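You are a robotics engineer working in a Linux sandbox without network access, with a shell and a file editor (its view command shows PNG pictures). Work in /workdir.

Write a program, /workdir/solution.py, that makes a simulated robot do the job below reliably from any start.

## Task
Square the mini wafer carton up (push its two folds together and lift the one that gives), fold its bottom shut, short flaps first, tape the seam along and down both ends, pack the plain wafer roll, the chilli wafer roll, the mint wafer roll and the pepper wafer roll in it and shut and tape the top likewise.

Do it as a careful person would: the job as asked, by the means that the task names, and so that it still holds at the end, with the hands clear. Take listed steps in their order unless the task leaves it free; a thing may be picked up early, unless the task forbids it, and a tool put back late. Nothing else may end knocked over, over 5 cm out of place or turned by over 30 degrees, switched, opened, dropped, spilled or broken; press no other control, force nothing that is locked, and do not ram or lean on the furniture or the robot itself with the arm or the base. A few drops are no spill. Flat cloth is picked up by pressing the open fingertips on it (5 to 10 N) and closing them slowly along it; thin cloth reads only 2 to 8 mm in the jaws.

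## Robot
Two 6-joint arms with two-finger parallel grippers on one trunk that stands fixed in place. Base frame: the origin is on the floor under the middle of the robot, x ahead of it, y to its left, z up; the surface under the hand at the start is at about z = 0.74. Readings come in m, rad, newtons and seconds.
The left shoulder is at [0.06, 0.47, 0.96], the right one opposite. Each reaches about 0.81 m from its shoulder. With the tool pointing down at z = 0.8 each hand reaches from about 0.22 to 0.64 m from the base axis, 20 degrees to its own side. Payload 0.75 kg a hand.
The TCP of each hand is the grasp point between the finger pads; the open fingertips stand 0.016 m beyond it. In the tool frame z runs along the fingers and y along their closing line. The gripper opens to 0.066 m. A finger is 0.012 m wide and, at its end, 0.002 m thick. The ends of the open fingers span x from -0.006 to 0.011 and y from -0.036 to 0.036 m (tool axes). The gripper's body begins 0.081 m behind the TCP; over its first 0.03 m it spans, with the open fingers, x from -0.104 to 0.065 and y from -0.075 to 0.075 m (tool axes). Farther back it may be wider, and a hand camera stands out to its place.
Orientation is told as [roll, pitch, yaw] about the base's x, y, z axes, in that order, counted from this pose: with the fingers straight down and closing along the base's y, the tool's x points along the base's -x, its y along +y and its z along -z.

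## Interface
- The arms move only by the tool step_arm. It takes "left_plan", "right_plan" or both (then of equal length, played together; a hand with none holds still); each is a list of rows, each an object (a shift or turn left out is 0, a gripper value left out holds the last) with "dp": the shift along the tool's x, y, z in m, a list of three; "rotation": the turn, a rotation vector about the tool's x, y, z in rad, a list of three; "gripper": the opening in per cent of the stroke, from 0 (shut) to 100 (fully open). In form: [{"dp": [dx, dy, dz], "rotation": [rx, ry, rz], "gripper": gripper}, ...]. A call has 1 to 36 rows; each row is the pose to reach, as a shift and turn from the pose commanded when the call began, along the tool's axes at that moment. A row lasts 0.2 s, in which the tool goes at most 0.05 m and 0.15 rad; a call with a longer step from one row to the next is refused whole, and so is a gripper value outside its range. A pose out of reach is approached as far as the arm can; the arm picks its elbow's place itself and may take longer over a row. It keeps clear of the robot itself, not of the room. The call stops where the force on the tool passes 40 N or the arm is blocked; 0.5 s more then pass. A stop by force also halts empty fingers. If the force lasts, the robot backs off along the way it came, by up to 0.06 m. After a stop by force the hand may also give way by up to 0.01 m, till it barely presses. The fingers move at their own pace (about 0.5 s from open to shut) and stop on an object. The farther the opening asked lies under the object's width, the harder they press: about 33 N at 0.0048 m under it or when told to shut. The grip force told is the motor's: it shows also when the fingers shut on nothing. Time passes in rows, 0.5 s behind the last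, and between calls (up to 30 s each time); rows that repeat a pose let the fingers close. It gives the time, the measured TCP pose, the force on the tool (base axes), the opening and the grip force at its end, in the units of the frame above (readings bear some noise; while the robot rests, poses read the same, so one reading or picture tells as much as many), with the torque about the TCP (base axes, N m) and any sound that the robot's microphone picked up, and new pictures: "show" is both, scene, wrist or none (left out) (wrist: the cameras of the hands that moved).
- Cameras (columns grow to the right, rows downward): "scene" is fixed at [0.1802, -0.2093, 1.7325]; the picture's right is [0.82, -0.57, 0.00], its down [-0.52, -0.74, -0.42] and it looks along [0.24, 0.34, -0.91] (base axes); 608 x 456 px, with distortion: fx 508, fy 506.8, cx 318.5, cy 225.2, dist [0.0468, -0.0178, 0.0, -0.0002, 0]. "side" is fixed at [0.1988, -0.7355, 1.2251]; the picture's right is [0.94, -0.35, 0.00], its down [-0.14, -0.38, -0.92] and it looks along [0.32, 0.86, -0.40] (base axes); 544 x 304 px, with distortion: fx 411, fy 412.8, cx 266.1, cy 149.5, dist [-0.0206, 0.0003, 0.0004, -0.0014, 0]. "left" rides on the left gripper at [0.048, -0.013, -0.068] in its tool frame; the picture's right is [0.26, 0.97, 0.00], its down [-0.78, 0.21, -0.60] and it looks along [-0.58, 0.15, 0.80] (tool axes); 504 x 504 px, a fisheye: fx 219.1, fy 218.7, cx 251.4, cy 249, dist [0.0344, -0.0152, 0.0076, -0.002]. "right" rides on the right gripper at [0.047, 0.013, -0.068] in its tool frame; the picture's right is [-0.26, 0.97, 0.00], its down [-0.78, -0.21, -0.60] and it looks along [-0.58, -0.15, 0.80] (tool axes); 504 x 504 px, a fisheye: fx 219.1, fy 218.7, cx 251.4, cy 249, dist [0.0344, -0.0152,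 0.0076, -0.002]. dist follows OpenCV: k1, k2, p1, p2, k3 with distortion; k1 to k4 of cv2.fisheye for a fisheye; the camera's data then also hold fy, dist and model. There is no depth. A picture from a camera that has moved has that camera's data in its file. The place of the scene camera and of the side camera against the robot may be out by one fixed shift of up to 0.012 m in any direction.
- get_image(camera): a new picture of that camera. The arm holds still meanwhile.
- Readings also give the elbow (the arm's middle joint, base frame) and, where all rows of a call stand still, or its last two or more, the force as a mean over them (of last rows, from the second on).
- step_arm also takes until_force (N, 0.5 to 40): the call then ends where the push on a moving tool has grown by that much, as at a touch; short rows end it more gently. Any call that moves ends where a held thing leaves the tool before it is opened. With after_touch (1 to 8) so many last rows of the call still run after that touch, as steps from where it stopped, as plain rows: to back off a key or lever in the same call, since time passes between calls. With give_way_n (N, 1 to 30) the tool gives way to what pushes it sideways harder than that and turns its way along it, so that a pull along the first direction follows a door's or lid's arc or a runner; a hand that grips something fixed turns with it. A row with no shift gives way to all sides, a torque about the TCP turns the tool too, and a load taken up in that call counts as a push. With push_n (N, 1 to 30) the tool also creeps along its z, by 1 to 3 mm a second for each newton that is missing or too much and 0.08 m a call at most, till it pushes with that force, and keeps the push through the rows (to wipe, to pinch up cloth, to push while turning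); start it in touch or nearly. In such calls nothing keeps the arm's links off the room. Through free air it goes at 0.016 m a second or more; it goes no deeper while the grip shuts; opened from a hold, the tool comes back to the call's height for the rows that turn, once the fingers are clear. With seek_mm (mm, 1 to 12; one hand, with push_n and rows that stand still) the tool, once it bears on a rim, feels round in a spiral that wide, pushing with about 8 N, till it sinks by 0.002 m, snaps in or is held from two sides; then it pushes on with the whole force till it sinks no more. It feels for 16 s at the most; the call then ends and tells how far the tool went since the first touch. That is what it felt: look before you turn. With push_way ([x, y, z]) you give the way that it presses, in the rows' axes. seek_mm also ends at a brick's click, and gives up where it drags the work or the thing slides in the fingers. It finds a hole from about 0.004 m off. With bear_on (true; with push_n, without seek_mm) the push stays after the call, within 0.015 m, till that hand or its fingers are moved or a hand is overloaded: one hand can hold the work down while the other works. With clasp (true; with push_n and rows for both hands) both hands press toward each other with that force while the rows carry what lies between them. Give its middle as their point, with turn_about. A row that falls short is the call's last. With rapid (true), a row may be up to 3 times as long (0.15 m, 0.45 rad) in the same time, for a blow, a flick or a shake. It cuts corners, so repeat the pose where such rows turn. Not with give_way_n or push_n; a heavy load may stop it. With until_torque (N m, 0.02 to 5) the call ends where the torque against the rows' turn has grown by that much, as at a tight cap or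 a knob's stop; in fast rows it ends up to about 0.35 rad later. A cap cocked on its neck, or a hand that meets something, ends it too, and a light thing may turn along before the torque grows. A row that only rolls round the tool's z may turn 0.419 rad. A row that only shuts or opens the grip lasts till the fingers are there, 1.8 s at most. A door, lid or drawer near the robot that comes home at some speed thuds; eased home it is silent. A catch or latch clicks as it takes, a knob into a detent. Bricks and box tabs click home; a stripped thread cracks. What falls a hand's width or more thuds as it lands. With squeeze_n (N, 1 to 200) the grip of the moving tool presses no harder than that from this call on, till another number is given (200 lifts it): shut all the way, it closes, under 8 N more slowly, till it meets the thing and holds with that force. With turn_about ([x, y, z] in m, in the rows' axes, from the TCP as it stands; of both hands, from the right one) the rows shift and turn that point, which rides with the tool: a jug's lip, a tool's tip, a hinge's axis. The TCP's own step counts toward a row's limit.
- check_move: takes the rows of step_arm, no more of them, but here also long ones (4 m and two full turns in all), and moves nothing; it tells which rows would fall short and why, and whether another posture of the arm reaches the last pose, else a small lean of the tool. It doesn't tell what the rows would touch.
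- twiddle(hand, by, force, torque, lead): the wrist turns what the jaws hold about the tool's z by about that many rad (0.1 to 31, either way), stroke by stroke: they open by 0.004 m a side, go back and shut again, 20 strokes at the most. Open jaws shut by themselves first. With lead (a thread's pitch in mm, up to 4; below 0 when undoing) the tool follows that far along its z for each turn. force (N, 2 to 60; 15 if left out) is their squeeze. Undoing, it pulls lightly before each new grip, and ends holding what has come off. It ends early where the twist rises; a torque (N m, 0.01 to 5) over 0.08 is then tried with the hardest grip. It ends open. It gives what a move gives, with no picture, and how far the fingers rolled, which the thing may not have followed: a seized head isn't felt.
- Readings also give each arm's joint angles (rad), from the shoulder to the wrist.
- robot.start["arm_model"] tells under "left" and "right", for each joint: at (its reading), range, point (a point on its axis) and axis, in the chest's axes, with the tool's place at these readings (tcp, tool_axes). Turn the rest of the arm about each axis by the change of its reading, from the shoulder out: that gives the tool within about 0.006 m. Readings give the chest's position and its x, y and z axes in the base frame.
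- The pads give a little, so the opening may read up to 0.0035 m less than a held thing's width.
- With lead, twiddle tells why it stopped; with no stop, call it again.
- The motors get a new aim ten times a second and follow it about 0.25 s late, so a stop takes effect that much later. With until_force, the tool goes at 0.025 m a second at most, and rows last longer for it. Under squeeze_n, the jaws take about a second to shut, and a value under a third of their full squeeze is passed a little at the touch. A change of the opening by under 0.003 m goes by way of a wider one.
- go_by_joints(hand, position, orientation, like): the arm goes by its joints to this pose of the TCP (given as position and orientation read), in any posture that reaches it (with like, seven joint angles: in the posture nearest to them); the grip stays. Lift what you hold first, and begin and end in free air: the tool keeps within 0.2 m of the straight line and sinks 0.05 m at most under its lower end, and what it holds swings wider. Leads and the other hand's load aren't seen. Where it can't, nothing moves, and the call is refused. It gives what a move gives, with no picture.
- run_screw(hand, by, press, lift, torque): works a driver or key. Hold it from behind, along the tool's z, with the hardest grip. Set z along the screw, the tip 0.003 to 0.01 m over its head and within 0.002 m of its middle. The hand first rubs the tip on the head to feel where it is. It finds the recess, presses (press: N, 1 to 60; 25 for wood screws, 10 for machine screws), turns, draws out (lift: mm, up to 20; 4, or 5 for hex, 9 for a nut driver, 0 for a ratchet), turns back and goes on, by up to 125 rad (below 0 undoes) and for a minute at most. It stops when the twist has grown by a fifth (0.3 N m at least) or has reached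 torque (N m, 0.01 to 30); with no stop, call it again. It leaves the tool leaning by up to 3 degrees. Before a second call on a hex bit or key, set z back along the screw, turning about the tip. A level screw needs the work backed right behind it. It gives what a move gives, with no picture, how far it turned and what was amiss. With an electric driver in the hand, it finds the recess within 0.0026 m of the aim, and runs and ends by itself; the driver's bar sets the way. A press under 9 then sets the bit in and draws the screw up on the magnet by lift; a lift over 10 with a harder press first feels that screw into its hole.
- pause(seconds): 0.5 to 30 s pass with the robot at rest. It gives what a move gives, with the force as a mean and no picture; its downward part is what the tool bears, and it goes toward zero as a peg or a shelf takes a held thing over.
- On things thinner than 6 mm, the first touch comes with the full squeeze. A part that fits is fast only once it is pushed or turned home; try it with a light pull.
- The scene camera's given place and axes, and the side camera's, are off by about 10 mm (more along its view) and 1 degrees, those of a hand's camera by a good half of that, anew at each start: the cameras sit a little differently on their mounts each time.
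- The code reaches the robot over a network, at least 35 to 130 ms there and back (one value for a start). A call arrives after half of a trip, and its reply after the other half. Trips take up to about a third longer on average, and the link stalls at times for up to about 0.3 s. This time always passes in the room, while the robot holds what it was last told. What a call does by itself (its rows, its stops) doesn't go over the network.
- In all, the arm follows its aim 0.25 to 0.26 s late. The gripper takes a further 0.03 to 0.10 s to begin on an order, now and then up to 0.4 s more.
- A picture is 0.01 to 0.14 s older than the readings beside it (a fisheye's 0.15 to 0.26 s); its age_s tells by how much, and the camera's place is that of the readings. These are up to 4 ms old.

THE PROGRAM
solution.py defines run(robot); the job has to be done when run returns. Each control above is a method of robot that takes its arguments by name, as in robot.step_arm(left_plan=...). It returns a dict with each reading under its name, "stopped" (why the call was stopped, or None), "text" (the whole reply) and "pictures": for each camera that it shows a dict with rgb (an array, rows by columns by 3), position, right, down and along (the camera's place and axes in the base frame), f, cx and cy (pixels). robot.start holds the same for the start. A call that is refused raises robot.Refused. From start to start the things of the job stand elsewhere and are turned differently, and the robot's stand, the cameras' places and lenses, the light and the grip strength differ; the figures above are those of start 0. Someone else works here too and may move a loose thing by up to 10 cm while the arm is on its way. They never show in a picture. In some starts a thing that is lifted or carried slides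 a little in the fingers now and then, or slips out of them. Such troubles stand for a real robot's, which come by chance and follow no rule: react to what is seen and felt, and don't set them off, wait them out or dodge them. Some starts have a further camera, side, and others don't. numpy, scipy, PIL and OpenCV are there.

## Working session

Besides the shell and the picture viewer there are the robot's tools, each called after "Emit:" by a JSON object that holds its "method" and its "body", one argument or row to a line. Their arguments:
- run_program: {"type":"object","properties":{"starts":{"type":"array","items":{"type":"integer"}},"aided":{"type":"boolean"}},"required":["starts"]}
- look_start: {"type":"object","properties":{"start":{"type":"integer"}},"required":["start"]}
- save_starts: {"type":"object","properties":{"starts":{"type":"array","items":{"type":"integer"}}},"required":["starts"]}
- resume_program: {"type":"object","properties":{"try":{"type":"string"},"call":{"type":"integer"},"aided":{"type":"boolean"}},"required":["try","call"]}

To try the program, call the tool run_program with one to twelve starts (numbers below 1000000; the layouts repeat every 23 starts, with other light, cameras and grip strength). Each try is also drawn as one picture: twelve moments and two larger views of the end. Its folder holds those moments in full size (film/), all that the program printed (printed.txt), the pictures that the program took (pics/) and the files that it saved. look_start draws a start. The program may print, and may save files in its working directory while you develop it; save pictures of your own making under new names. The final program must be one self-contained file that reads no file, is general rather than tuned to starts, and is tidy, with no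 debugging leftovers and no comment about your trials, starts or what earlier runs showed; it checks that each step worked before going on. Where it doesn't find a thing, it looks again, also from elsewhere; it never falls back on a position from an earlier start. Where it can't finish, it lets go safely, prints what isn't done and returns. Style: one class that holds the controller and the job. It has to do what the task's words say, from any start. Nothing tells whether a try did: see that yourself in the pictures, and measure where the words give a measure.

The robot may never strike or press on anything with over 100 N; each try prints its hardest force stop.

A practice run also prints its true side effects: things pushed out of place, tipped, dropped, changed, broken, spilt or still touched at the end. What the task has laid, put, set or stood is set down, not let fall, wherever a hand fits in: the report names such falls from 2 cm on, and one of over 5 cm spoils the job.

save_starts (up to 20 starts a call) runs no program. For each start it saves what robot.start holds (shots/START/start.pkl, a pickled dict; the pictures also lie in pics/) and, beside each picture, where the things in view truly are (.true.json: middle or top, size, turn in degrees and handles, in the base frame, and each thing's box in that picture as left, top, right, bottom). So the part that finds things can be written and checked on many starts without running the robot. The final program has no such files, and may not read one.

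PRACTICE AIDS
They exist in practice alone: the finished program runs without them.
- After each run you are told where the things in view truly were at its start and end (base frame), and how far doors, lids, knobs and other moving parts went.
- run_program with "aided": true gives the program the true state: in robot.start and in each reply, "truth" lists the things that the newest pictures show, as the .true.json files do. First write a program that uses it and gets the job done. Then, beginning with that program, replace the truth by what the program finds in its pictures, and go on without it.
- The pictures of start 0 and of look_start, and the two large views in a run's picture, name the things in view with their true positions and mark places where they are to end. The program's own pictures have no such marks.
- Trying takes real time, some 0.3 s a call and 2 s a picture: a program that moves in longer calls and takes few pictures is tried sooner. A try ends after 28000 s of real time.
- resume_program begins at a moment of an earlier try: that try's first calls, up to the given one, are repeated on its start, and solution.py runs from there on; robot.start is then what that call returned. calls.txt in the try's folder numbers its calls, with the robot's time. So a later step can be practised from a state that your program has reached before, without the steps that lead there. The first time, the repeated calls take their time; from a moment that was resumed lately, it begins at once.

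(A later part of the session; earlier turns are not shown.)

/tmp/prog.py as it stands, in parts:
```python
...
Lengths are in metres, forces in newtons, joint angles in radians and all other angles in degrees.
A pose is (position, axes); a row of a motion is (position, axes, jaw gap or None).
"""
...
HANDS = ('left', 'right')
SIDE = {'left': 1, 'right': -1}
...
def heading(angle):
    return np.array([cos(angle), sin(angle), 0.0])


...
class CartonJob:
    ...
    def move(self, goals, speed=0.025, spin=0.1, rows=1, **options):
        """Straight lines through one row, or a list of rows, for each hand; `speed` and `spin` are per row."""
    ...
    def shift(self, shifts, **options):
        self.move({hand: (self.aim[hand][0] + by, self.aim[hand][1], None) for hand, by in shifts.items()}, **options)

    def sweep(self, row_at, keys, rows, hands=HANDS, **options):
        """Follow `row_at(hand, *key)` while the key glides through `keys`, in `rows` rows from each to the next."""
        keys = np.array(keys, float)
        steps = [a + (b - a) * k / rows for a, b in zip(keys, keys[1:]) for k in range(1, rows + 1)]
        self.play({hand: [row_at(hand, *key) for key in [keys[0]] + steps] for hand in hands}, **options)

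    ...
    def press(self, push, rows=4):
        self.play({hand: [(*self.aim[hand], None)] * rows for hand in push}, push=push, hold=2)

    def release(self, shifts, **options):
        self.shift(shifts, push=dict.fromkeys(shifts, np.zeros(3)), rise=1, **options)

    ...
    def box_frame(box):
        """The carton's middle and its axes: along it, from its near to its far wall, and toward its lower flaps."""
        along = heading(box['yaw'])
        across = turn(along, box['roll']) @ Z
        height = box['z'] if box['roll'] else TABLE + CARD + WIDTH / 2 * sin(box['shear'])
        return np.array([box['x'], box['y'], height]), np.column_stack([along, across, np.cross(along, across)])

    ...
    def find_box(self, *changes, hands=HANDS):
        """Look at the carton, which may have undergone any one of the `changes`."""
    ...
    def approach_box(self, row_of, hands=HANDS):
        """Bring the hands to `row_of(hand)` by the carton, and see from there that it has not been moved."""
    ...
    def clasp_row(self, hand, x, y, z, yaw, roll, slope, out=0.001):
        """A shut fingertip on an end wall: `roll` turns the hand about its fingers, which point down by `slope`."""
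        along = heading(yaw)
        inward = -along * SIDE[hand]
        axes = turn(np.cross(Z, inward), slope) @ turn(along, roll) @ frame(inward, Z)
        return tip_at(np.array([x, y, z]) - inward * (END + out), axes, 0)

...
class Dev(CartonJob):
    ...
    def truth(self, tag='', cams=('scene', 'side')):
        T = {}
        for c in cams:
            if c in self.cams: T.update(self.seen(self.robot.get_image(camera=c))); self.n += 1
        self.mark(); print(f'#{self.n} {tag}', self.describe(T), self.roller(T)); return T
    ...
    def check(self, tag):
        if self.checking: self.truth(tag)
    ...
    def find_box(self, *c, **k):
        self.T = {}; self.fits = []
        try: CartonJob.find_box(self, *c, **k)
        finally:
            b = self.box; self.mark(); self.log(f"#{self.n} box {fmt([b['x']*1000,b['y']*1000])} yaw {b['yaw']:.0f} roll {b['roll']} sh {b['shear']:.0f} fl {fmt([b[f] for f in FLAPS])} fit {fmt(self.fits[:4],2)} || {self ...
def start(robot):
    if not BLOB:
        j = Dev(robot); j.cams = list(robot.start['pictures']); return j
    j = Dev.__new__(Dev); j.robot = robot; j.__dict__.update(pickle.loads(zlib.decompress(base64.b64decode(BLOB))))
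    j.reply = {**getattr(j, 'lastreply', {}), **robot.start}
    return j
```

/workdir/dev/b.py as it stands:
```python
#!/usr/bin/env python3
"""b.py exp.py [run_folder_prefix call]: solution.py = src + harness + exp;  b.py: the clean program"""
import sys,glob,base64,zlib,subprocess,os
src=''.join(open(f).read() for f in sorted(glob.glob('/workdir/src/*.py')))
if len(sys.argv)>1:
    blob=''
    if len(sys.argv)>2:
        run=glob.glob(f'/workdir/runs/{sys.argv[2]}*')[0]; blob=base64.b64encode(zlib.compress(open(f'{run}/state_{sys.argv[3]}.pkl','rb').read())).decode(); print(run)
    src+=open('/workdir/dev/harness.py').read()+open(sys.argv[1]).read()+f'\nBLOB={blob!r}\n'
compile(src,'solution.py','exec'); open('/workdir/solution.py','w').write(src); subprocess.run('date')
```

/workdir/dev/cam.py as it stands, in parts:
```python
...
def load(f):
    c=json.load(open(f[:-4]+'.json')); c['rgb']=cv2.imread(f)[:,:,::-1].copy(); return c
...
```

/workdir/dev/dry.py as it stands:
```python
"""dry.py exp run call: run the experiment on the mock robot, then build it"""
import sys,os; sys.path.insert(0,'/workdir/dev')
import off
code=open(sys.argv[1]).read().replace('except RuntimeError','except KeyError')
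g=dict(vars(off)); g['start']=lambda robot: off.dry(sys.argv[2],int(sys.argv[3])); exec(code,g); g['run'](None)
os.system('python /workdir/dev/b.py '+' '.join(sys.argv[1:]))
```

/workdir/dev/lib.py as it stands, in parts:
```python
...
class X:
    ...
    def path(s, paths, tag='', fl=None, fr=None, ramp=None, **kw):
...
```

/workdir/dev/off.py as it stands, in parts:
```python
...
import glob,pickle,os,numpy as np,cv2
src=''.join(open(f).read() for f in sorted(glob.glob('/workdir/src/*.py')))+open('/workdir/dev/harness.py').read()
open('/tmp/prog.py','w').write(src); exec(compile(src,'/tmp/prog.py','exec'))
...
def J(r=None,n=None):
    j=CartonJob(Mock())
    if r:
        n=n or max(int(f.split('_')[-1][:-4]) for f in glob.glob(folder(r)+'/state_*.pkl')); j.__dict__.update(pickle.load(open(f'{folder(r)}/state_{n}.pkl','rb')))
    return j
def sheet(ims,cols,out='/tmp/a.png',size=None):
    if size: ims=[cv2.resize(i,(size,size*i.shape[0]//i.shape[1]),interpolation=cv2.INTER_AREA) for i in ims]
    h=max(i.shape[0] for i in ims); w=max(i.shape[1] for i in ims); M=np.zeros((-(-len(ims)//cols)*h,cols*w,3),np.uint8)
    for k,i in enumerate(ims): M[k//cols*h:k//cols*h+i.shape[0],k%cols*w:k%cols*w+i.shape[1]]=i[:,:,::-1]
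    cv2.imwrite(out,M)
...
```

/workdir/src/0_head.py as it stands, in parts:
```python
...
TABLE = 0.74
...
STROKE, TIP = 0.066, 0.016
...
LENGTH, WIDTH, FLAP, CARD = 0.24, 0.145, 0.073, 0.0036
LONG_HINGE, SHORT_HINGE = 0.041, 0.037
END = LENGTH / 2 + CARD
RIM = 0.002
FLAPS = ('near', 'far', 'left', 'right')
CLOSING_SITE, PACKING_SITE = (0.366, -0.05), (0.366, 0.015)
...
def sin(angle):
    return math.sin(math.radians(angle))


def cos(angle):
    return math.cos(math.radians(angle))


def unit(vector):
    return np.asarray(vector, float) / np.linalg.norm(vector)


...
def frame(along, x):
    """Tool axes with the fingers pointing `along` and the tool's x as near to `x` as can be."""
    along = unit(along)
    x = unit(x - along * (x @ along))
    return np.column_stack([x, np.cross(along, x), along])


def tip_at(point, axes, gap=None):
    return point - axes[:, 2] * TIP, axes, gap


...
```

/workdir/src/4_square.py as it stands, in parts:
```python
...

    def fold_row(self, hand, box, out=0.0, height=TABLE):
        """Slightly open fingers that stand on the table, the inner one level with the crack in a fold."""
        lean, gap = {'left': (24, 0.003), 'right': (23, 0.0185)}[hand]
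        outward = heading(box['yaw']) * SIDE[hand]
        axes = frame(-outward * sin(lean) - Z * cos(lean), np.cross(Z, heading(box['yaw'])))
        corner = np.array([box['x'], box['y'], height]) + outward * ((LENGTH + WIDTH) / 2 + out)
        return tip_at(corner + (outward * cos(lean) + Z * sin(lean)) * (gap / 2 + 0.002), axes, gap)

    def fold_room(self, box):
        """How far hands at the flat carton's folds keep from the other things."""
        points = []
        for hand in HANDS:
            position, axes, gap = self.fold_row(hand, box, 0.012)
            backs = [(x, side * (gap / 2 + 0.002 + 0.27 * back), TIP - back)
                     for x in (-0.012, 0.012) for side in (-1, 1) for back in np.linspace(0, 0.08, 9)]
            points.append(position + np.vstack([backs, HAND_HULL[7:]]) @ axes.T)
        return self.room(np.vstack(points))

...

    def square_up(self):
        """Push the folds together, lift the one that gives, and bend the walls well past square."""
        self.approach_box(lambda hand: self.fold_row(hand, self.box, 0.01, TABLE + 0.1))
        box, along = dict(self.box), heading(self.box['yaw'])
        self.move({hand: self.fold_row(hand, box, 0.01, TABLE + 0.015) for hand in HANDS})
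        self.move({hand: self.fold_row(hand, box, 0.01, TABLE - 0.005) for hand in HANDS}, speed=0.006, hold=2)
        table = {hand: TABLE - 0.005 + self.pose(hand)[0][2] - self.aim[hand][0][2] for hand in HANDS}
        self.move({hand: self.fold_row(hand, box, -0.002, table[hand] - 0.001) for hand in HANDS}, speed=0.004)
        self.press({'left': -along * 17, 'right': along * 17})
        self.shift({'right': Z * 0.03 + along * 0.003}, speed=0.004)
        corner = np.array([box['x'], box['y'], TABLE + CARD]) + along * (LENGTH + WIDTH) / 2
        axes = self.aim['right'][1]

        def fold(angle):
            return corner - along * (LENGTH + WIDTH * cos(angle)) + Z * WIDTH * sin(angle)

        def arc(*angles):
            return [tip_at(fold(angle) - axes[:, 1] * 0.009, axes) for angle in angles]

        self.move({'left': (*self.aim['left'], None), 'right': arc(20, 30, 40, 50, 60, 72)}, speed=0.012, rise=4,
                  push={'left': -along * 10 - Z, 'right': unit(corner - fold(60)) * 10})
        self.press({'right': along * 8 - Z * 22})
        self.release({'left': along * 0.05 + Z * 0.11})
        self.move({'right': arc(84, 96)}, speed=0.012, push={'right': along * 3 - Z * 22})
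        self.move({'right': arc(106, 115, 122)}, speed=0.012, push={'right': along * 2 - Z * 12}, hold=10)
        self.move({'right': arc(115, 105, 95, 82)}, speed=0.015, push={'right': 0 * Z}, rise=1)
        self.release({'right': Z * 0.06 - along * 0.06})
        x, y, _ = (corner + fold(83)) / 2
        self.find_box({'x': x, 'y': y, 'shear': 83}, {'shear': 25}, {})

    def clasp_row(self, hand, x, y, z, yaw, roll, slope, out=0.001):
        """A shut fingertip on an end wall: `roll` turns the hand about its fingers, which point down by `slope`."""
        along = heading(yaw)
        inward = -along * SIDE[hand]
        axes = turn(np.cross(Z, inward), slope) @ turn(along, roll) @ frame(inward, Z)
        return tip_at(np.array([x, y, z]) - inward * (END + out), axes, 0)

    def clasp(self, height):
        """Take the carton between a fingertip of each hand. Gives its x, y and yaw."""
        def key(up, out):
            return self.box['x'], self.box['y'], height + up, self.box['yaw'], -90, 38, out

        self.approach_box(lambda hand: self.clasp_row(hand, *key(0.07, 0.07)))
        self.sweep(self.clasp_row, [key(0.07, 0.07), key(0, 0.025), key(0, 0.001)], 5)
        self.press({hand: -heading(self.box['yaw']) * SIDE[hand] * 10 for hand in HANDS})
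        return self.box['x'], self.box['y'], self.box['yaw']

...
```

View /tmp/a.png

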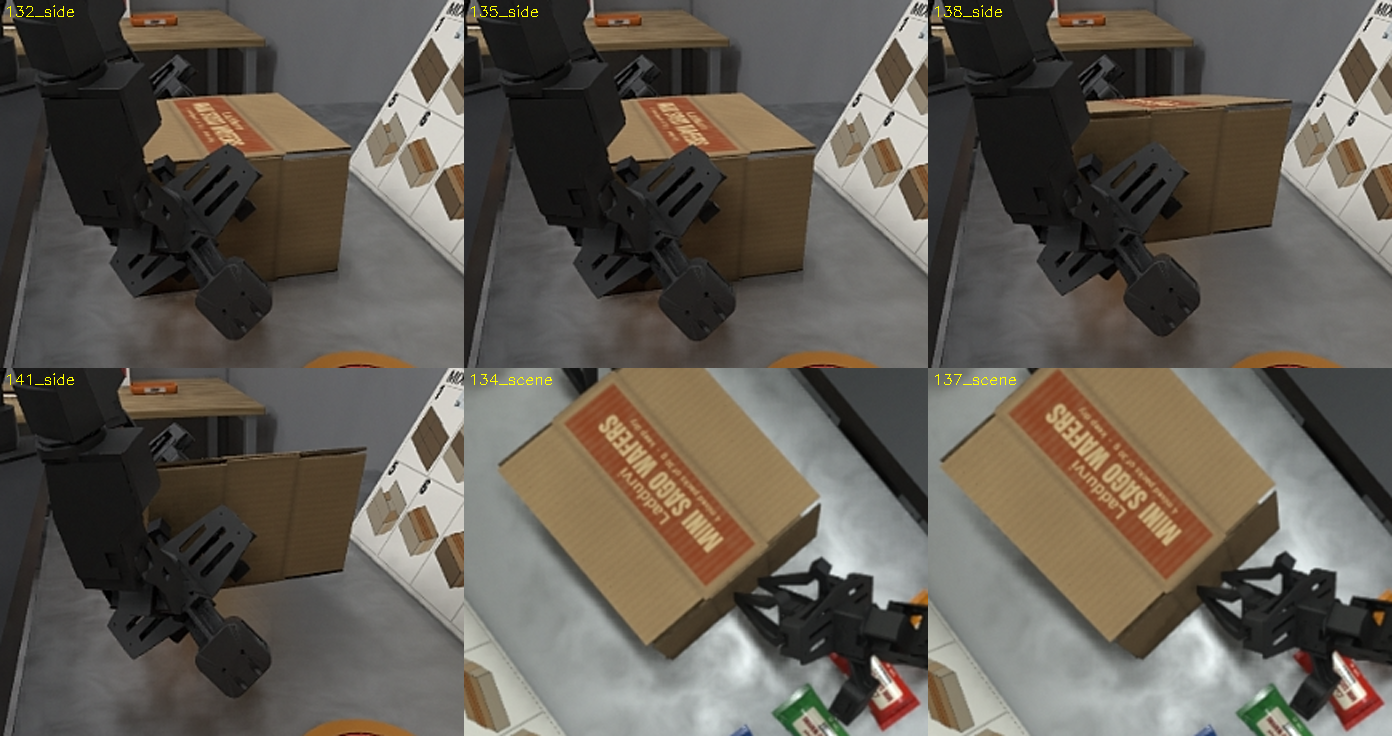

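```bash
cd /workdir && cat runs/067_start1/printed.txt | cut -c1-200 | head -40; ls runs/067_start1/state_6* runs/067_start1/state_7*; grep -n "def stand_up" -B22 -A28 runs/067_start1/solution.py | sed -n 1,70p
```

```text
   approach 0.001 0.91826695
#63 132 wall 135 bot 0/0/0/-0 top 0/?/0/-0 c=378,46,808 yaw -90 tilt 4
#68 box 369,10 yaw 90 roll 0 sh 85 fl 0,0,0,0 fit 0.89,0.89,0.19,0.89,0.34,0.10,0.89,0.89 || wall 84 bot ?/0/0/-0 top ?/0/0/-0 c=373,10,816 yaw -90 tilt 0
== squared #68 t=145
   approach 0.001 0.8855286
#76 lifted wall 84 bot 0/0/0/-0 top ?/0/0/-0 c=370,-21,900 yaw -90 tilt 0
#79 rolled wall 84 bot 0/0/0/-0 top ?/0/0/-0 c=370,-51,900 yaw -91 tilt 89
#85 box 369,-51 yaw 90 roll 90 sh 84 fl 0,1,-2,-1 fit 0.79,0.19,0.66,0.15,0.70,0.25,0.70,0.21 || wall 84 bot 0/0/0/-0 top ?/?/0/-0 c=372,-52,854 yaw -90 tilt 90
== stood #85 t=180
   approach 0.001 0.90719
#92 creased wall 87 bot -2/-2/106/105 top ?/0/0/-0 c=375,-53,854 yaw -91 tilt 90
#96 box 372,-52 yaw 89 roll 90 sh 87 fl -1,-1,53,62 fit 0.90 || wall 87 bot -2/-2/58/57 top ?/?/0/-0 c=374,-53,854 yaw -91 tilt 90
== creased #96 t=204
   approach 0.001 0.8342334
#103 short wall 87 bot -2/-2/107/100 top 1/?/0/-0 c=375,-53,854 yaw -91 tilt 90
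#106 far wall 87 bot -2/59/107/92 top 3/?/0/-0 c=372,-54,854 yaw -91 tilt 90
#111 near40 wall 92 bot 24/61/89/92 top 3/-1/?/-0 c=382,-54,854 yaw -96 tilt 90
#114 near90 wall 92 bot 73/61/89/92 top 3/-2/?/-0 c=382,-54,854 yaw -96 tilt 90
#120 both wall 92 bot 90/44/90/90 top 6/-3/?/-0 c=383,-56,854 yaw -100 tilt 90
#131 box 372,-52 yaw 89 roll 90 sh 87 fl 52,52,87,87 fit 0.78,0.75,0.75,0.78,0.64,0.78,0.75,0.73 || wall 92 bot 53/35/88/89 top 2/?/0/-0 c=368,-56,854 yaw -105 tilt 90
FAILED the carton is not to be made out
runs/067_start1/state_60.pkl
runs/067_start1/state_61.pkl
runs/067_start1/state_63.pkl
runs/067_start1/state_64.pkl
runs/067_start1/state_65.pkl
runs/067_start1/state_66.pkl
runs/067_start1/state_67.pkl
runs/067_start1/state_68.pkl
runs/067_start1/state_69.pkl
runs/067_start1/state_70.pkl
runs/067_start1/state_71.pkl
runs/067_start1/state_72.pkl
runs/067_start1/state_73.pkl
runs/067_start1/state_74.pkl
runs/067_start1/state_76.pkl
runs/067_start1/state_77.pkl
runs/067_start1/state_79.pkl
894-        def arc(*angles):
895-            return [tip_at(fold(angle) - axes[:, 1] * 0.009, axes) for angle in angles]
896-
897-        self.move({'left': (*self.aim['left'], None), 'right': arc(20, 30, 40, 50, 60, 72)}, speed=0.012, rise=4,
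898-                  push={'left': -along * 10 - Z, 'right': unit(corner - fold(60)) * 10})
899-        self.press({'right': along * 8 - Z * 22})
900-        self.release({'left': along * 0.05 + Z * 0.11})
901-        self.move({'right': arc(84, 96)}, speed=0.012, push={'right': along * 3 - Z * 22})
902-        self.move({'right': arc(106, 116, 125)}, speed=0.012, push={'right': along * 2 - Z * 12}, hold=10)
903-        self.check('132')
904-        self.move({'right': arc(115, 105, 95, 82)}, speed=0.015, push={'right': 0 * Z}, rise=1)
905-        self.release({'right': Z * 0.06 - along * 0.06})
906-        x, y, _ = (corner + fold(75)) / 2
907-        self.find_box({'x': x, 'y': y, 'shear': 75}, {'shear': 25}, {})
908-
909-    def clasp_row(self, hand, x, y, z, yaw, roll, slope, out):
910-        """A shut fingertip on an end wall: `roll` turns the hand about its fingers, which point down by `slope`."""
911-        along = heading(yaw)
912-        inward = -along * SIDE[hand]
913-        axes = turn(np.cross(Z, inward), slope) @ turn(along, roll) @ frame(inward, Z)
914-        return tip_at(np.array([x, y, z]) - inward * (END + out), axes, 0)
915-
916:    def stand_up(self):
917-        """Clasp the carton by its ends and stand it with the bottom flaps up."""
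918-        def place():
919-            return [*self.box_frame(self.box)[0], self.box['yaw']]
920-
921-        self.approach_box(lambda hand: self.clasp_row(hand, *np.add(place(), [0, 0, 0.07, 0]), -90, 38, 0.07))
922-        start, along = place(), heading(self.box['yaw'])
923-        self.sweep(self.clasp_row, [[*np.add(start, [0, 0, 0.07, 0]), -90, 38, 0.07], start + [-90, 38, 0.025],
924-                                    start + [-90, 38, 0.001]], 5)
925-        self.press({'left': -along * 10, 'right': along * 10})
926-        x, y = CLOSING_SITE
927-        high = [(start[0] + x) / 2, (start[1] + y) / 2, TABLE + 0.16, 90]
928-        self.sweep(self.clasp_row, [start + [-90, 38, 0.001], [*start[:2], TABLE + 0.12, start[3], -90, 25, 0.001],
929-                                    high + [-90, 12, 0.001]], 5, push={'left': -Y * 10, 'right': Y * 10})
930-        self.check('lifted')
931-        self.sweep(self.clasp_row, [high + [-90, 12, 0.001], [x, y, TABLE + 0.16, 90, 0, 12, 0.001]], 15)
932-        self.check('rolled')
933-        down = [x, y, TABLE + LONG_HINGE + FLAP - 0.002, 90, 0, 20, 0.001]
934-        self.sweep(self.clasp_row, [[x, y, TABLE + 0.16, 90, 0, 12, 0.001], down], 8, hold=2)
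935-        self.release({'left': Y * 0.03, 'right': -Y * 0.03}, speed=0.01)
936-        self.shift({'left': Y * 0.05 + Z * 0.06, 'right': -Y * 0.05 + Z * 0.06})
937-        self.find_box({'x': x, 'y': y, 'z': TABLE + LONG_HINGE + FLAP, 'yaw': 90, 'roll': 90}, {})
938-
939-    # ------------------------------------------------------------------ shutting the flaps
940-
941-    def flap_row(self, hand, name, angle, radius=0.055, off=0.004, along=0.0):
942-        """A shut fingertip `off` the outside of an upper flap that is folded in by `angle`."""
943-        middle, edge, out = self.box_walls(self.box)[name]
944-        inward = -heading(self.box['yaw']) * SIDE[hand]
```

```bash
cd /workdir && python dev/dry.py dev/x.py 067_start1 68
```

```text
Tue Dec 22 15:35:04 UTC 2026
/workdir/runs/067_start1
```

Emit:
{"method": "resume_program", "body": {
  "try": "067_start1",
  "call": 68,
  "aided": true
}}

```text
start 1: the program ran to its end; ended at 177 s after 29 calls; force stops 0; side effects: none; picture: runs/079_start1/film.png
truly, at the start (base frame, m): mini wafer carton middle [0.432, 0.033, 0.742], turned -88.0 degrees; plain wafer roll middle [0.285, 0.288, 0.765], turned -98.0 degrees; mini wafer carton inside top [0.398, 0.031, 0.816], turned -88.0 degrees; chilli wafer roll middle [0.394, 0.282, 0.765], turned -91.0 degrees; mint wafer roll middle [0.472, 0.322, 0.765], turned -102.0 degrees; pepper wafer roll middle [0.559, 0.294, 0.765], turned -103.0 degrees; mini wafer carton front bottom flap middle [0.355, 0.03, 0.742], turned to 0.0 degrees (shut 90.0, open 0.0); mini wafer carton left bottom flap middle [0.357, 0.077, 0.748], turned to 0.0 degrees (shut 90.0, open 0.0); mini wafer carton back bottom flap middle [0.36, -0.115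, 0.751], turned to 0.0 degrees (shut 90.0, open 0.0); mini wafer carton left wall middle [0.431, 0.08, 0.748], turned to 2.0 degrees (shut 90.0, open 0.0); mini wafer carton right bottom flap middle [0.366, -0.163, 0.744], turned to -0.0 degrees (shut 90.0, open 0.0); mini wafer carton back wall middle [0.438, -0.112, 0.751], turned to 178.0 degrees (shut 90.0, open 0.0); mini wafer carton front top flap middle [0.51, 0.035, 0.742], turned to 0.0 degrees (shut 90.0, open 0.0); mini wafer carton left top flap middle [0.504, 0.083, 0.748], turned to 0.0 degrees (shut 90.0, open 0.0); mini wafer carton back top flap middle [0.515, -0.109, 0.751], turned to 0.0 degrees (shut 90.0, open 0.0); red tape gun middle [0.434, -0.326, 0.769], turned 10.0 degrees
truly, at the end (base frame, m): mini wafer carton middle [0.35, 0.051, 0.742], turned -74.0 degrees; plain wafer roll middle [0.285, 0.288, 0.765], turned -98.0 degrees; mini wafer carton inside top [0.316, 0.042, 0.816], turned -74.0 degrees; chilli wafer roll middle [0.394, 0.282, 0.765], turned -91.0 degrees; mint wafer roll middle [0.472, 0.322, 0.765], turned -102.0 degrees; pepper wafer roll middle [0.559, 0.294, 0.765], turned -103.0 degrees; mini wafer carton back bottom flap middle [0.301, -0.061, 0.855], turned to 0.0 degrees (shut 90.0, open 0.0); mini wafer carton back wall middle [0.375, -0.04, 0.855], turned to 130.8 degrees (shut 90.0, open 0.0); mini wafer carton back top flap middle [0.45, -0.019, 0.855], turned to 0.0 degrees (shut 90.0, open 0.0); mini wafer carton left wall middle [0.33, 0.122, 0.8], turned to 49.2 degrees (shut 90.0, open 0.0); mini wafer carton left top flap middle [0.401, 0.142, 0.8], turned to 0.0 degrees (shut 90.0, open 0.0); mini wafer carton right bottom flap middle [0.324, -0.131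, 0.798], turned to 1.3 degrees (shut 90.0, open 0.0); mini wafer carton right wall middle [0.395, -0.111, 0.797], turned to 49.2 degrees (shut 90.0, open 0.0); mini wafer carton left bottom flap middle [0.259, 0.103, 0.8], turned to 0.0 degrees (shut 90.0, open 0.0); mini wafer carton right top flap middle [0.466, -0.091, 0.797], turned to -0.0 degrees (shut 90.0, open 0.0); red tape gun middle [0.434, -0.326, 0.769], turned 10.0 degrees
truly, parts that move: mini wafer carton front bottom flap turns from 90 (shut) to 0 (open) degrees: 0 at the start, 0 to 1.2 on the way, 1.2 at the end; mini wafer carton left bottom flap turns from 90 (shut) to 0 (open) degrees: 0 at the start, 0 to 0 on the way, 0 at the end; mini wafer carton back bottom flap turns from 90 (shut) to 0 (open) degrees: 0 at the start, 0 to 0 on the way, 0 at the end; mini wafer carton left wall turns from 90 (shut) to 0 (open) degrees: 2 at the start, 2 to 135 on the way, 49.2 at the end; mini wafer carton right bottom flap turns from 90 (shut) to 0 (open) degrees: -0 at the start, -0 to 1.3 on the way, 1.3 at the end; mini wafer carton back wall turns from 90 (shut) to 0 (open) degrees: 178 at the start, 45 to 178 on the way, 130.8 at the end; mini wafer carton front top flap turns from 90 (shut) to 0 (open) degrees: 0 at the start, 0 to 0.7 on the way, 0.7 at the end; mini wafer carton left top flap turns from 90 (shut) to 0 (open) degrees: 0 at the start, 0 to 0 on the way, 0 at the end
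#71 approach 0.001 0.832
#72 run |l 372,139,817 e=3,1,1 F=-2,7,4 g=45/0 |r 373,-121,814 e=3,-3,-2 F=-2,-7,2 g=44/0 
#74 at wall 87 bot 0/0/0/-0 top ?/0/0/-0 c=382,9,816 yaw -86 tilt 0 
#75 run |l 373,139,816 e=4,1,1 F=-3,11,5 g=45/0 |r 373,-121,813 e=4,-4,-3 F=-1,-10,1 g=44/0 
#77 3 wall 87 bot 0/0/0/-0 top ?/0/0/-0 c=382,8,816 yaw -86 tilt 0 
#78 run |l 368,132,817 e=-1,-5,1 F=-2,9,2 g=45/0 |r 370,-113,817 e=0,5,1 F=-1,-9,2 g=45/0 
#80 6 wall 65 bot 0/0/0/-0 top 0/0/0/-0 c=388,7,847 yaw -82 tilt 15 
#81 run |l 365,127,820 e=-4,-11,4 F=-1,3,2 g=45/1 |r 366,-107,819 e=-3,11,3 F=-1,-4,0 g=45/0 
#83 10 wall 57 bot 0/0/0/-0 top 0/?/0/-0 c=386,5,854 yaw -81 tilt 19 
#84 run |l 363,96,907 e=-4,-11,6 F=-0,1,-4 g=45/0 |r 365,-138,906 e=-3,9,6 F=3,1,-2 g=45/0 
#86 up wall 57 bot 0/0/0/-0 top ?/0/0/-0 c=384,-10,871 yaw -76 tilt 22 
#87 run |l 362,68,903 e=-4,-10,3 F=-4,3,0 g=45/0 |r 364,-167,904 e=-2,10,3 F=-4,-1,1 g=44/0 
#89 turned wall 67 bot ?/0/0/1 top 1/0/0/-0 c=364,-2,810 yaw -75 tilt 0 
#90 run |l 361,69,854 e=-5,-9,1 F=-0,1,2 g=45/0 |r 364,-168,855 e=-3,10,3 F=1,0,1 g=44/0 
#92 down wall 38 bot 1/0/0/1 top 1/0/0/-0 c=365,-4,788 yaw -74 tilt 0 
#93 unclasp |l 367,104,857 e=1,1,0 F=4,-2,-2 g=45/0 |r 366,-203,856 e=-0,-1,-1 F=3,2,-3 g=45/0 
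#94 unclasp |l 366,146,946 e=0,3,-1 F=2,-1,-2 g=45/0 |r 365,-244,946 e=-1,-1,-1 F=-1,1,-3 g=45/0 
#97 box 358,6 yaw 106 roll 0 sh 49 fl 0,0,0,0 fit 0.22,0.95 || wall 49 bot ?/0/0/1 top ?/0/0/-0 c=362,5,798 yaw -74 tilt 0
```

```bash
cd /workdir && cat > dev/x.py <<'EOF'
def run(robot):
    j=start(robot); j.verbose=False; j.checking=True
    height=j.box_frame(j.box)[0][2]+0.012
    def key(up, out, s): return j.box['x'], j.box['y'], height + up, j.box['yaw'], -90, s, out
    try:
        j.approach_box(lambda h: j.clasp_row(h,*key(0.07,0.07,25)))
        for s in (22,27,32,36,40):
            j.sweep(j.clasp_row, [key(0.0, 0.025,s), key(0,0.001,s)], 5)
            for f in (8,14):
                j.press({hand: -heading(j.box['yaw']) * SIDE[hand] * f for hand in HANDS}); j.verbose=True; j.press({hand: -heading(j.box['yaw']) * SIDE[hand] * f for hand in HANDS}); j.verbose=False; T=j.truth((s,f),('scene',))
            if T['C left wall']['now']<76: break
            j.release({hand: Y * SIDE[hand] * 0.024 for hand in HANDS}, speed=0.01)
    except RuntimeError as e: print('FAILED',e)
EOF
python dev/b.py dev/x.py 076_start9 102
```

```text
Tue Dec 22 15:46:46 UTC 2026
/workdir/runs/076_start9
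```

Emit:
{"method": "resume_program", "body": {
  "try": "076_start9",
  "call": 102,
  "aided": true
}}

```text
start 9: the program ran to its end; ended at 227 s after 26 calls; force stops 0; side effects: mixed case right is still touched; mixed case left is still touched; picture: runs/080_start9/film.png
truly, at the start (base frame, m): mini wafer carton middle [0.365, 0.032, 0.742], turned -90.0 degrees; plain wafer roll middle [0.25, 0.27, 0.765], turned -88.0 degrees; mini wafer carton inside top [0.33, 0.032, 0.816], turned -90.0 degrees; chilli wafer roll middle [0.336, 0.262, 0.765], turned -93.0 degrees; mint wafer roll middle [0.422, 0.27, 0.765], turned -89.0 degrees; pepper wafer roll middle [0.508, 0.262, 0.765], turned -92.0 degrees; mini wafer carton front bottom flap middle [0.287, 0.032, 0.742], turned to 0.0 degrees (shut 90.0, open 0.0); mini wafer carton left bottom flap middle [0.291, 0.08, 0.748], turned to 0.0 degrees (shut 90.0, open 0.0); mini wafer carton left wall middle [0.365, 0.08, 0.748], turned to 2.0 degrees (shut 90.0, open 0.0); mini wafer carton back bottom flap middle [0.287, -0.112, 0.751], turned to 0.0 degrees (shut 90.0, open 0.0); mini wafer carton back wall middle [0.365, -0.112, 0.751], turned to 178.0 degrees (shut 90.0, open 0.0); mini wafer carton front top flap middle [0.443, 0.032, 0.742], turned to 0.0 degrees (shut 90.0, open 0.0); mini wafer carton left top flap middle [0.439, 0.08, 0.748], turned to 0.0 degrees (shut 90.0, open 0.0); mini wafer carton right bottom flap middle [0.291, -0.16, 0.744], turned to -0.0 degrees (shut 90.0, open 0.0); mini wafer carton right wall middle [0.365, -0.16, 0.744], turned to 2.0 degrees (shut 90.0, open 0.0); mini wafer carton back top flap middle [0.443, -0.112, 0.751],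 turned to 0.0 degrees (shut 90.0, open 0.0)
truly, at the end (base frame, m): mini wafer carton middle [0.383, -0.004, 0.763], turned -91.0 degrees; plain wafer roll middle [0.25, 0.27, 0.765], turned -88.0 degrees; chilli wafer roll middle [0.336, 0.262, 0.765], turned -93.0 degrees; mint wafer roll middle [0.422, 0.27, 0.765], turned -89.0 degrees; pepper wafer roll middle [0.508, 0.262, 0.765], turned -92.0 degrees; mini wafer carton right wall middle [0.381, -0.151, 0.853], turned to 58.2 degrees (shut 90.0, open 0.0); mini wafer carton left wall middle [0.384, 0.089, 0.812], turned to 58.2 degrees (shut 90.0, open 0.0); mini wafer carton right bottom flap middle [0.307, -0.15, 0.853], turned to -0.0 degrees (shut 90.0, open 0.0); mini wafer carton right top flap middle [0.455, -0.151, 0.853], turned to -0.2 degrees (shut 90.0, open 0.0); mini wafer carton left bottom flap middle [0.31, 0.09, 0.812], turned to 0.0 degrees (shut 90.0, open 0.0); mini wafer carton left top flap middle [0.457, 0.088, 0.812], turned to 0.1 degrees (shut 90.0, open 0.0); mini wafer carton back wall middle [0.382, -0.057, 0.901], turned to 121.8 degrees (shut 90.0, open 0.0); mini wafer carton back bottom flap middle [0.304, -0.056, 0.901], turned to 0.3 degrees (shut 90.0, open 0.0); mini wafer carton back top flap middle [0.46, -0.058, 0.901], turned to 0.5 degrees (shut 90.0, open 0.0); mini wafer carton front bottom flap middle [0.305, -0.003, 0.763], turned to 0.5 degrees (shut 90.0, open 0.0); mini wafer carton front top flap middle [0.46, -0.005, 0.763], turned to 0.2 degrees (shut 90.0, open 0.0)
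truly, parts that move: mini wafer carton front bottom flap turns from 90 (shut) to 0 (open) degrees: 0 at the start, 0 to 0.5 on the way, 0.5 at the end; mini wafer carton left bottom flap turns from 90 (shut) to 0 (open) degrees: 0 at the start, 0 to 0 on the way, 0 at the end; mini wafer carton left wall turns from 90 (shut) to 0 (open) degrees: 2 at the start, 2 to 83 on the way, 58.2 at the end; mini wafer carton back bottom flap turns from 90 (shut) to 0 (open) degrees: 0 at the start, 0 to 0.3 on the way, 0.3 at the end; mini wafer carton back wall turns from 90 (shut) to 0 (open) degrees: 178 at the start, 97 to 178 on the way, 121.8 at the end; mini wafer carton front top flap turns from 90 (shut) to 0 (open) degrees: 0 at the start, 0 to 0.2 on the way, 0.2 at the end; mini wafer carton left top flap turns from 90 (shut) to 0 (open) degrees: 0 at the start, 0 to 0.1 on the way, 0.1 at the end; mini wafer carton right bottom flap turns from 90 (shut) to 0 (open) degrees: -0 at the start, -0 to -0 on the way, -0 at the end
#105 approach 0.002 0.774
#108 run |l 386,97,826 e=1,-2,-2 F=-2,10,1 g=0/25 |r 384,-148,828 e=2,1,0 F=-2,-10,1 g=0/25 
#109 (22, 8) wall 83 bot 0/0/0/-0 top 0/0/0/-0 c=388,-28,816 yaw -92 tilt 0 
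#111 run |l 387,97,827 e=1,-3,-1 F=-1,17,1 g=0/26 |r 384,-148,828 e=2,2,0 F=-2,-17,1 g=0/26 
#112 (22, 14) wall 83 bot 0/0/0/-0 top 0/0/0/-0 c=390,-28,816 yaw -92 tilt 0 
#116 run |l 386,98,827 e=1,-2,-1 F=-1,9,0 g=0/25 |r 383,-148,827 e=2,2,-0 F=-2,-9,1 g=0/25 
#117 (27, 8) wall 83 bot 0/0/0/-0 top 0/0/0/-0 c=388,-28,816 yaw -92 tilt 0 
#119 run |l 386,97,828 e=1,-2,-0 F=-2,17,1 g=0/25 |r 385,-147,829 e=3,2,1 F=-3,-17,1 g=0/26 
#120 (27, 14) wall 83 bot 0/0/0/-0 top 0/0/0/-0 c=389,-27,816 yaw -92 tilt 0 
#124 run |l 387,97,828 e=1,-3,1 F=-1,10,1 g=0/26 |r 383,-148,827 e=2,2,-0 F=-2,-10,1 g=0/26 
#125 (32, 8) wall 78 bot 0/0/0/-0 top 0/0/0/-0 c=388,-27,816 yaw -92 tilt 0 
#127 run |l 378,87,831 e=-7,-13,3 F=-2,2,0 g=0/26 |r 379,-138,830 e=-2,11,2 F=-2,-3,0 g=0/26 
#128 (32, 14) wall 58 bot 0/0/0/-0 top 0/0/0/-0 c=382,-30,832 yaw -91 tilt 10
```

```bash
cd /workdir && ls runs/077_start9/pics | tail -12 && cat > /tmp/h.py <<'EOF'
import sys,json; sys.path.insert(0,'/workdir/dev')
from off import *
j=J('077_start9',111)
fs=sorted(glob.glob('/workdir/runs/077_start9/pics/*_side.png'))[-4]; print(fs)
ims=[]
for f,crop in ((fs,(120,40,420,290)),(fs.replace('side','scene').replace(fs[-12:-9],'%03d'%(int(fs[-12:-9])-1)),(0,0,608,456))):
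    c=json.load(open(f[:-4]+'.json')); im=cv2.imread(f)[:,:,::-1].copy(); s=3 if 'side' in f else 1.6
    im=cv2.resize(np.clip(im*1.8,0,255).astype(np.uint8),None,fx=s,fy=s,interpolation=cv2.INTER_CUBIC)
    R=np.array([c['right'],c['down'],c['along']]); 
    for h in HANDS:
        p,A=j.aim[h]
        for pts,col in (([(0,0,0.016)],(255,0,0)),([(x,y,z) for x in (0,) for y in (-0.075,0.075) for z in (-0.081,)],(0,255,0)),([(0,y,-0.081) for y in (-0.052,0.052)],(255,255,0))):
            for q in pts:
                l=R@(p+A@np.array(q)-c['position']); u=(l[:2]/l[2]*c['f']+[c['cx'],c['cy']]+0.5)*s
                cv2.circle(im,tuple(int(v) for v in u),3,col,-1)
    ims.append(im[int(crop[1]*s):int(crop[3]*s),int(crop[0]*s):int(crop[2]*s)])
sheet(ims,2)
EOF
python /tmp/h.py
```

```text
139_scene.json
139_scene.png
140_side.json
140_side.png
142_scene.json
142_scene.png
143_side.json
143_side.png
145_scene.json
145_scene.png
146_side.json
146_side.png
/workdir/runs/077_start9/pics/137_side.png
```

View /tmp/a.png

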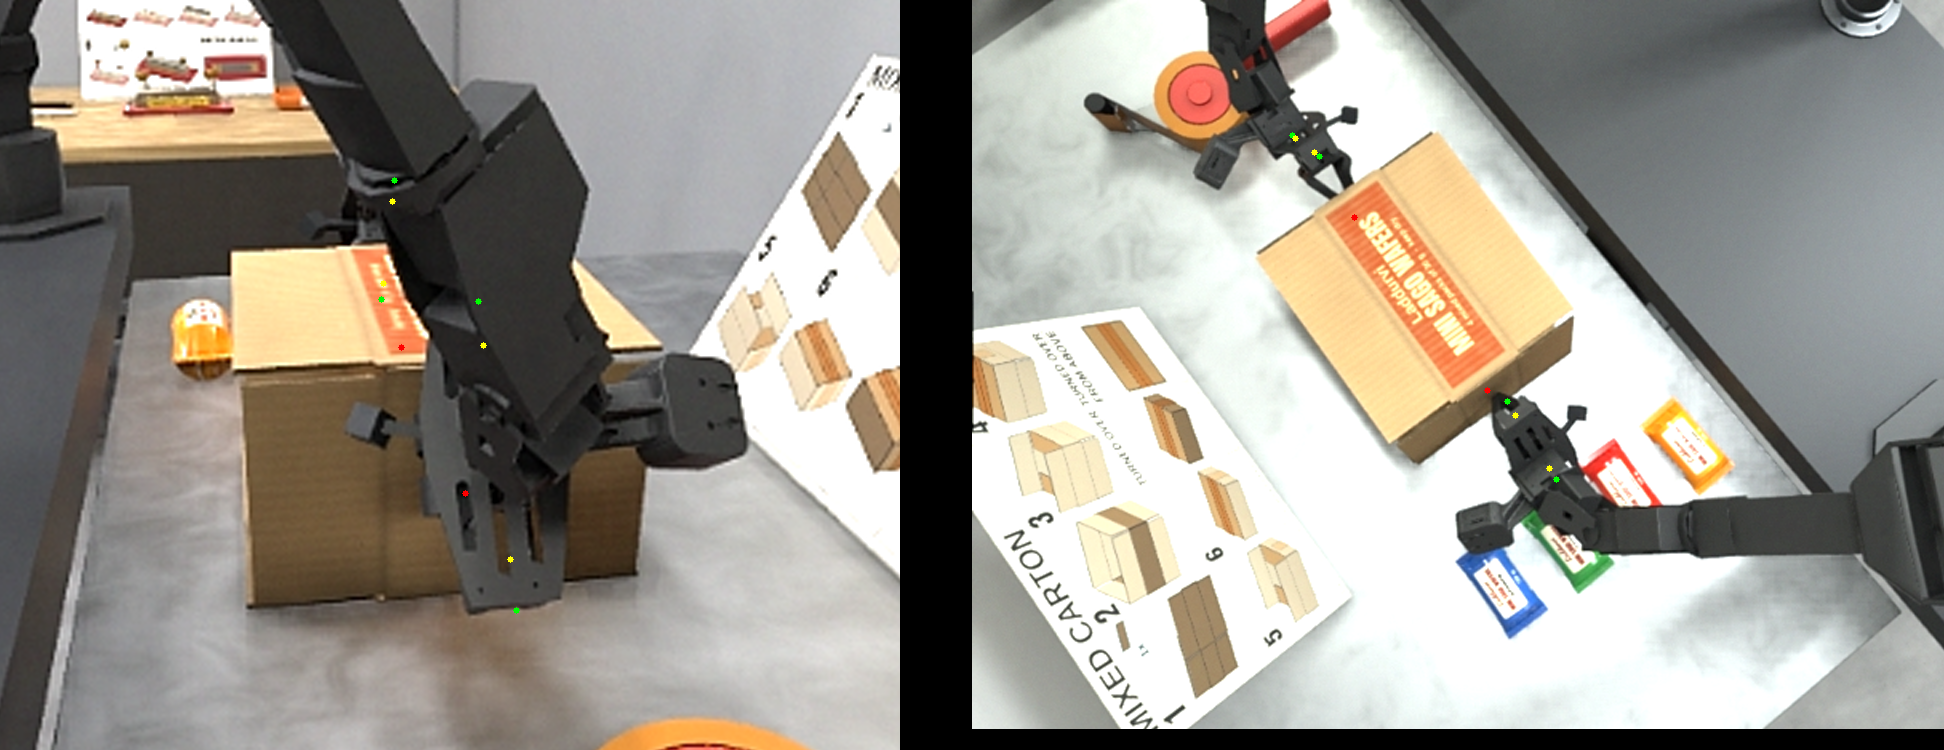

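```bash
cd /workdir && grep -E "turned|down" runs/07[01]_start1/printed.txt | cut -c1-160 | head; python - <<'EOF'
import re
s=open('src/4_square.py').read()
a=s.index('    def square_up(self):'); b=s.index('    def clasp_row(')
s=s[:a]+'''    def square_up(self):
        """Push the folds together, lift the one that gives, and bend the walls well past square."""
        def corner():
            reach = (LENGTH + WIDTH * cos(self.box['shear'])) / 2
            return np.array([self.box['x'], self.box['y'], TABLE + CARD]) + heading(self.box['yaw']) * reach

        def fold(angle):
            return corner() - heading(self.box['yaw']) * (LENGTH + WIDTH * cos(angle)) + Z * WIDTH * sin(angle)

        def arc(*angles):
            axes = self.fold_row('right', self.box)[1]
            return [tip_at(fold(angle) - axes[:, 1] * 0.009, axes) for angle in angles]

        self.approach_box(lambda hand: self.fold_row(hand, self.box, 0.01, 0.1))
        along, shear = heading(self.box['yaw']), self.box['shear']
        self.move({hand: self.fold_row(hand, self.box, 0.01, 0.015) for hand in HANDS})
        down = {'left': -Z * 7, 'right': -Z * 7 * (shear < FLAT)}
        self.move({hand: self.fold_row(hand, self.box, 0.01, 0.001) for hand in HANDS}, speed=0.005, push=down)
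        self.move({hand: self.fold_row(hand, self.box, -0.002, 0.001) for hand in HANDS}, speed=0.004)
        if shear < FLAT:
            self.press({hand: down[hand] / 2 - along * SIDE[hand] * 14 for hand in HANDS})
            self.check('pressed')
            self.shift({'right': Z * 0.03 + along * 0.003}, speed=0.004, push={'right': along * 14}, rise=2)
            self.check('lifted')
        self.move({'left': (*self.aim['left'], None), 'right': arc(*np.arange(72, max(shear, 15), -10.4)[::-1])},
                  speed=0.012, rise=4, push={'left': -along * 10 - Z * 2, 'right': unit(corner() - fold(60)) * 10})
        self.check('72')
        self.press({'right': along * 8 - Z * 22})
        self.release({'left': along * 0.05 + Z * 0.11})
        self.move({'right': arc(84, 96)}, speed=0.012, push={'right': along * 3 - Z * 22})
        self.move({'right': arc(106, 115, 122)}, speed=0.012, push={'right': along * 2 - Z * 12}, hold=10)
        self.check('122')
        self.move({'right': arc(115, 105, 95, 82)}, speed=0.015, push={'right': 0 * Z}, rise=1)
        self.release({'right': Z * 0.06 - along * 0.06})
        x, y, _ = (corner() + fold(83)) / 2
        self.find_box({'x': x, 'y': y, 'shear': 83}, {'shear': 45}, {})

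'''+s[b:]
a=s.index('    def fold_row('); b=s.index('    def fold_room(')
s=s[:a]+'''    def fold_row(self, hand, box, out=0.0, up=0.0):
        """Slightly open fingers at a fold, the inner one level with its crack while the outer one is on the table."""
        lean, gap = {'left': (24, 0.003), 'right': (23, 0.0185)}[hand]
        outward = heading(box['yaw']) * SIDE[hand]
        axes = frame(-outward * sin(lean) - Z * cos(lean), np.cross(Z, heading(box['yaw'])))
        spot = np.array([box['x'], box['y'], TABLE + up]) + outward * ((LENGTH + WIDTH * cos(box['shear'])) / 2 + out)
        if hand == 'right' and box['shear'] > FLAT:
            spot += Z * WIDTH * sin(box['shear']) - outward * 0.008
        return tip_at(spot + (outward * cos(lean) + Z * sin(lean)) * (gap / 2 + 0.002), axes, gap)

'''+s[b:]
a=s.index('    def clasp(self'); 
s=s[:a]+'''    def clasp(self, up):
        """Take the carton between a fingertip of each hand, `up` over its middle. Gives the key of that clasp."""
        def key(higher):
            return *(self.box_frame(self.box)[0] + Z * (up + higher)), self.box['yaw'], -90, 25

        self.approach_box(lambda hand: self.clasp_row(hand, *key(0.07), 0.07))
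        self.sweep(self.clasp_row, [(*key(0.07), 0.07), (*key(0.005), 0.025), (*key(0), 0.001)], 5)
        self.press({hand: -heading(self.box['yaw']) * SIDE[hand] * 10 for hand in HANDS})
        return key(0)

    def carry(self, keys, rows, **options):
        """Move the clasped carton, having felt that it is between the fingertips."""
        left, right = (position + axes[:, 2] * TIP for position, axes in map(self.pose, HANDS))
        if np.linalg.norm(left - right) < 2 * END - 0.01:
            raise RuntimeError('the carton is not between the fingertips')
        self.sweep(self.clasp_row, keys, rows, push={'left': -Y * 10, 'right': Y * 10}, **options)

    def unclasp(self):
        self.release({hand: Y * SIDE[hand] * 0.025 + Z * 0.005 for hand in HANDS}, speed=0.01)
        self.shift({hand: Y * SIDE[hand] * 0.04 + Z * 0.09 for hand in HANDS})

    def stand_up(self):
        """Stand the squared carton with its bottom flaps up."""
        (x, y), z, start = CLOSING_SITE, TABLE + LONG_HINGE + FLAP, self.clasp(0.015)
        lifted, turned = (x, y, TABLE + 0.17, 90, -90, 12), (x + 0.015, y, TABLE + 0.16, 90, 0, 12)
        self.carry([start, (*start[:2], TABLE + 0.13, start[3], -90, 18), lifted], 5)
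        self.carry([lifted, turned], 15)
        self.check('turned')
        self.carry([turned, (x + 0.015, y, z - 0.002, 90, 0, 20)], 8, hold=2)
        self.unclasp()
        self.find_box({'x': x, 'y': y, 'z': z, 'yaw': 90, 'roll': 90}, {})

    def turn_over(self):
        """Stand the carton on its taped bottom."""
        (x, y), z, start = PACKING_SITE, TABLE + LONG_HINGE + CARD / 2, self.clasp(-0.02)
        lifted, turned = ((*start[:2], TABLE + 0.16, 90, roll, 12) for roll in (-90, 90))
        self.carry([start, lifted], 7)
        self.carry([lifted, turned], 30)
        self.check('turned')
        self.carry([turned, (x, y, z + 0.035, 90, 90, 30), (x, y, z + 0.016, 90, 90, 40)], 7, hold=2)
        self.check('down')
        self.unclasp()
        self.find_box({'x': x, 'y': y, 'z': z, 'yaw': 90, 'lower': 90, **dict.fromkeys(FLAPS, 0)}, {})
'''
open('src/4_square.py','w').write(s)
h=open('src/0_head.py').read().replace("RIM = 0.002\n","RIM, FLAT = 0.002, 10\n"); open('src/0_head.py','w').write(h)
EOF
cat > dev/x.py <<'EOF'
def run(robot):
    j=start(robot); j.verbose=True; j.checking=True
    try:
        j.square_up(); j.verbose=False; j.stand_up()
    except RuntimeError as e: print('FAILED',e)
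EOF
python dev/dry.py dev/x.py 076_start0 48
```

```text
runs/071_start1/printed.txt:#212 turned wall 90 bot 90/90/90/90 top ?/1/0/-0 c=384,-38,878 yaw -89 tilt 92 
runs/071_start1/printed.txt:#215 down wall 90 bot 90/90/90/90 top ?/1/0/-0 c=373,14,782 yaw -89 tilt 90 
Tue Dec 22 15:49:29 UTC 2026
/workdir/runs/076_start0
```

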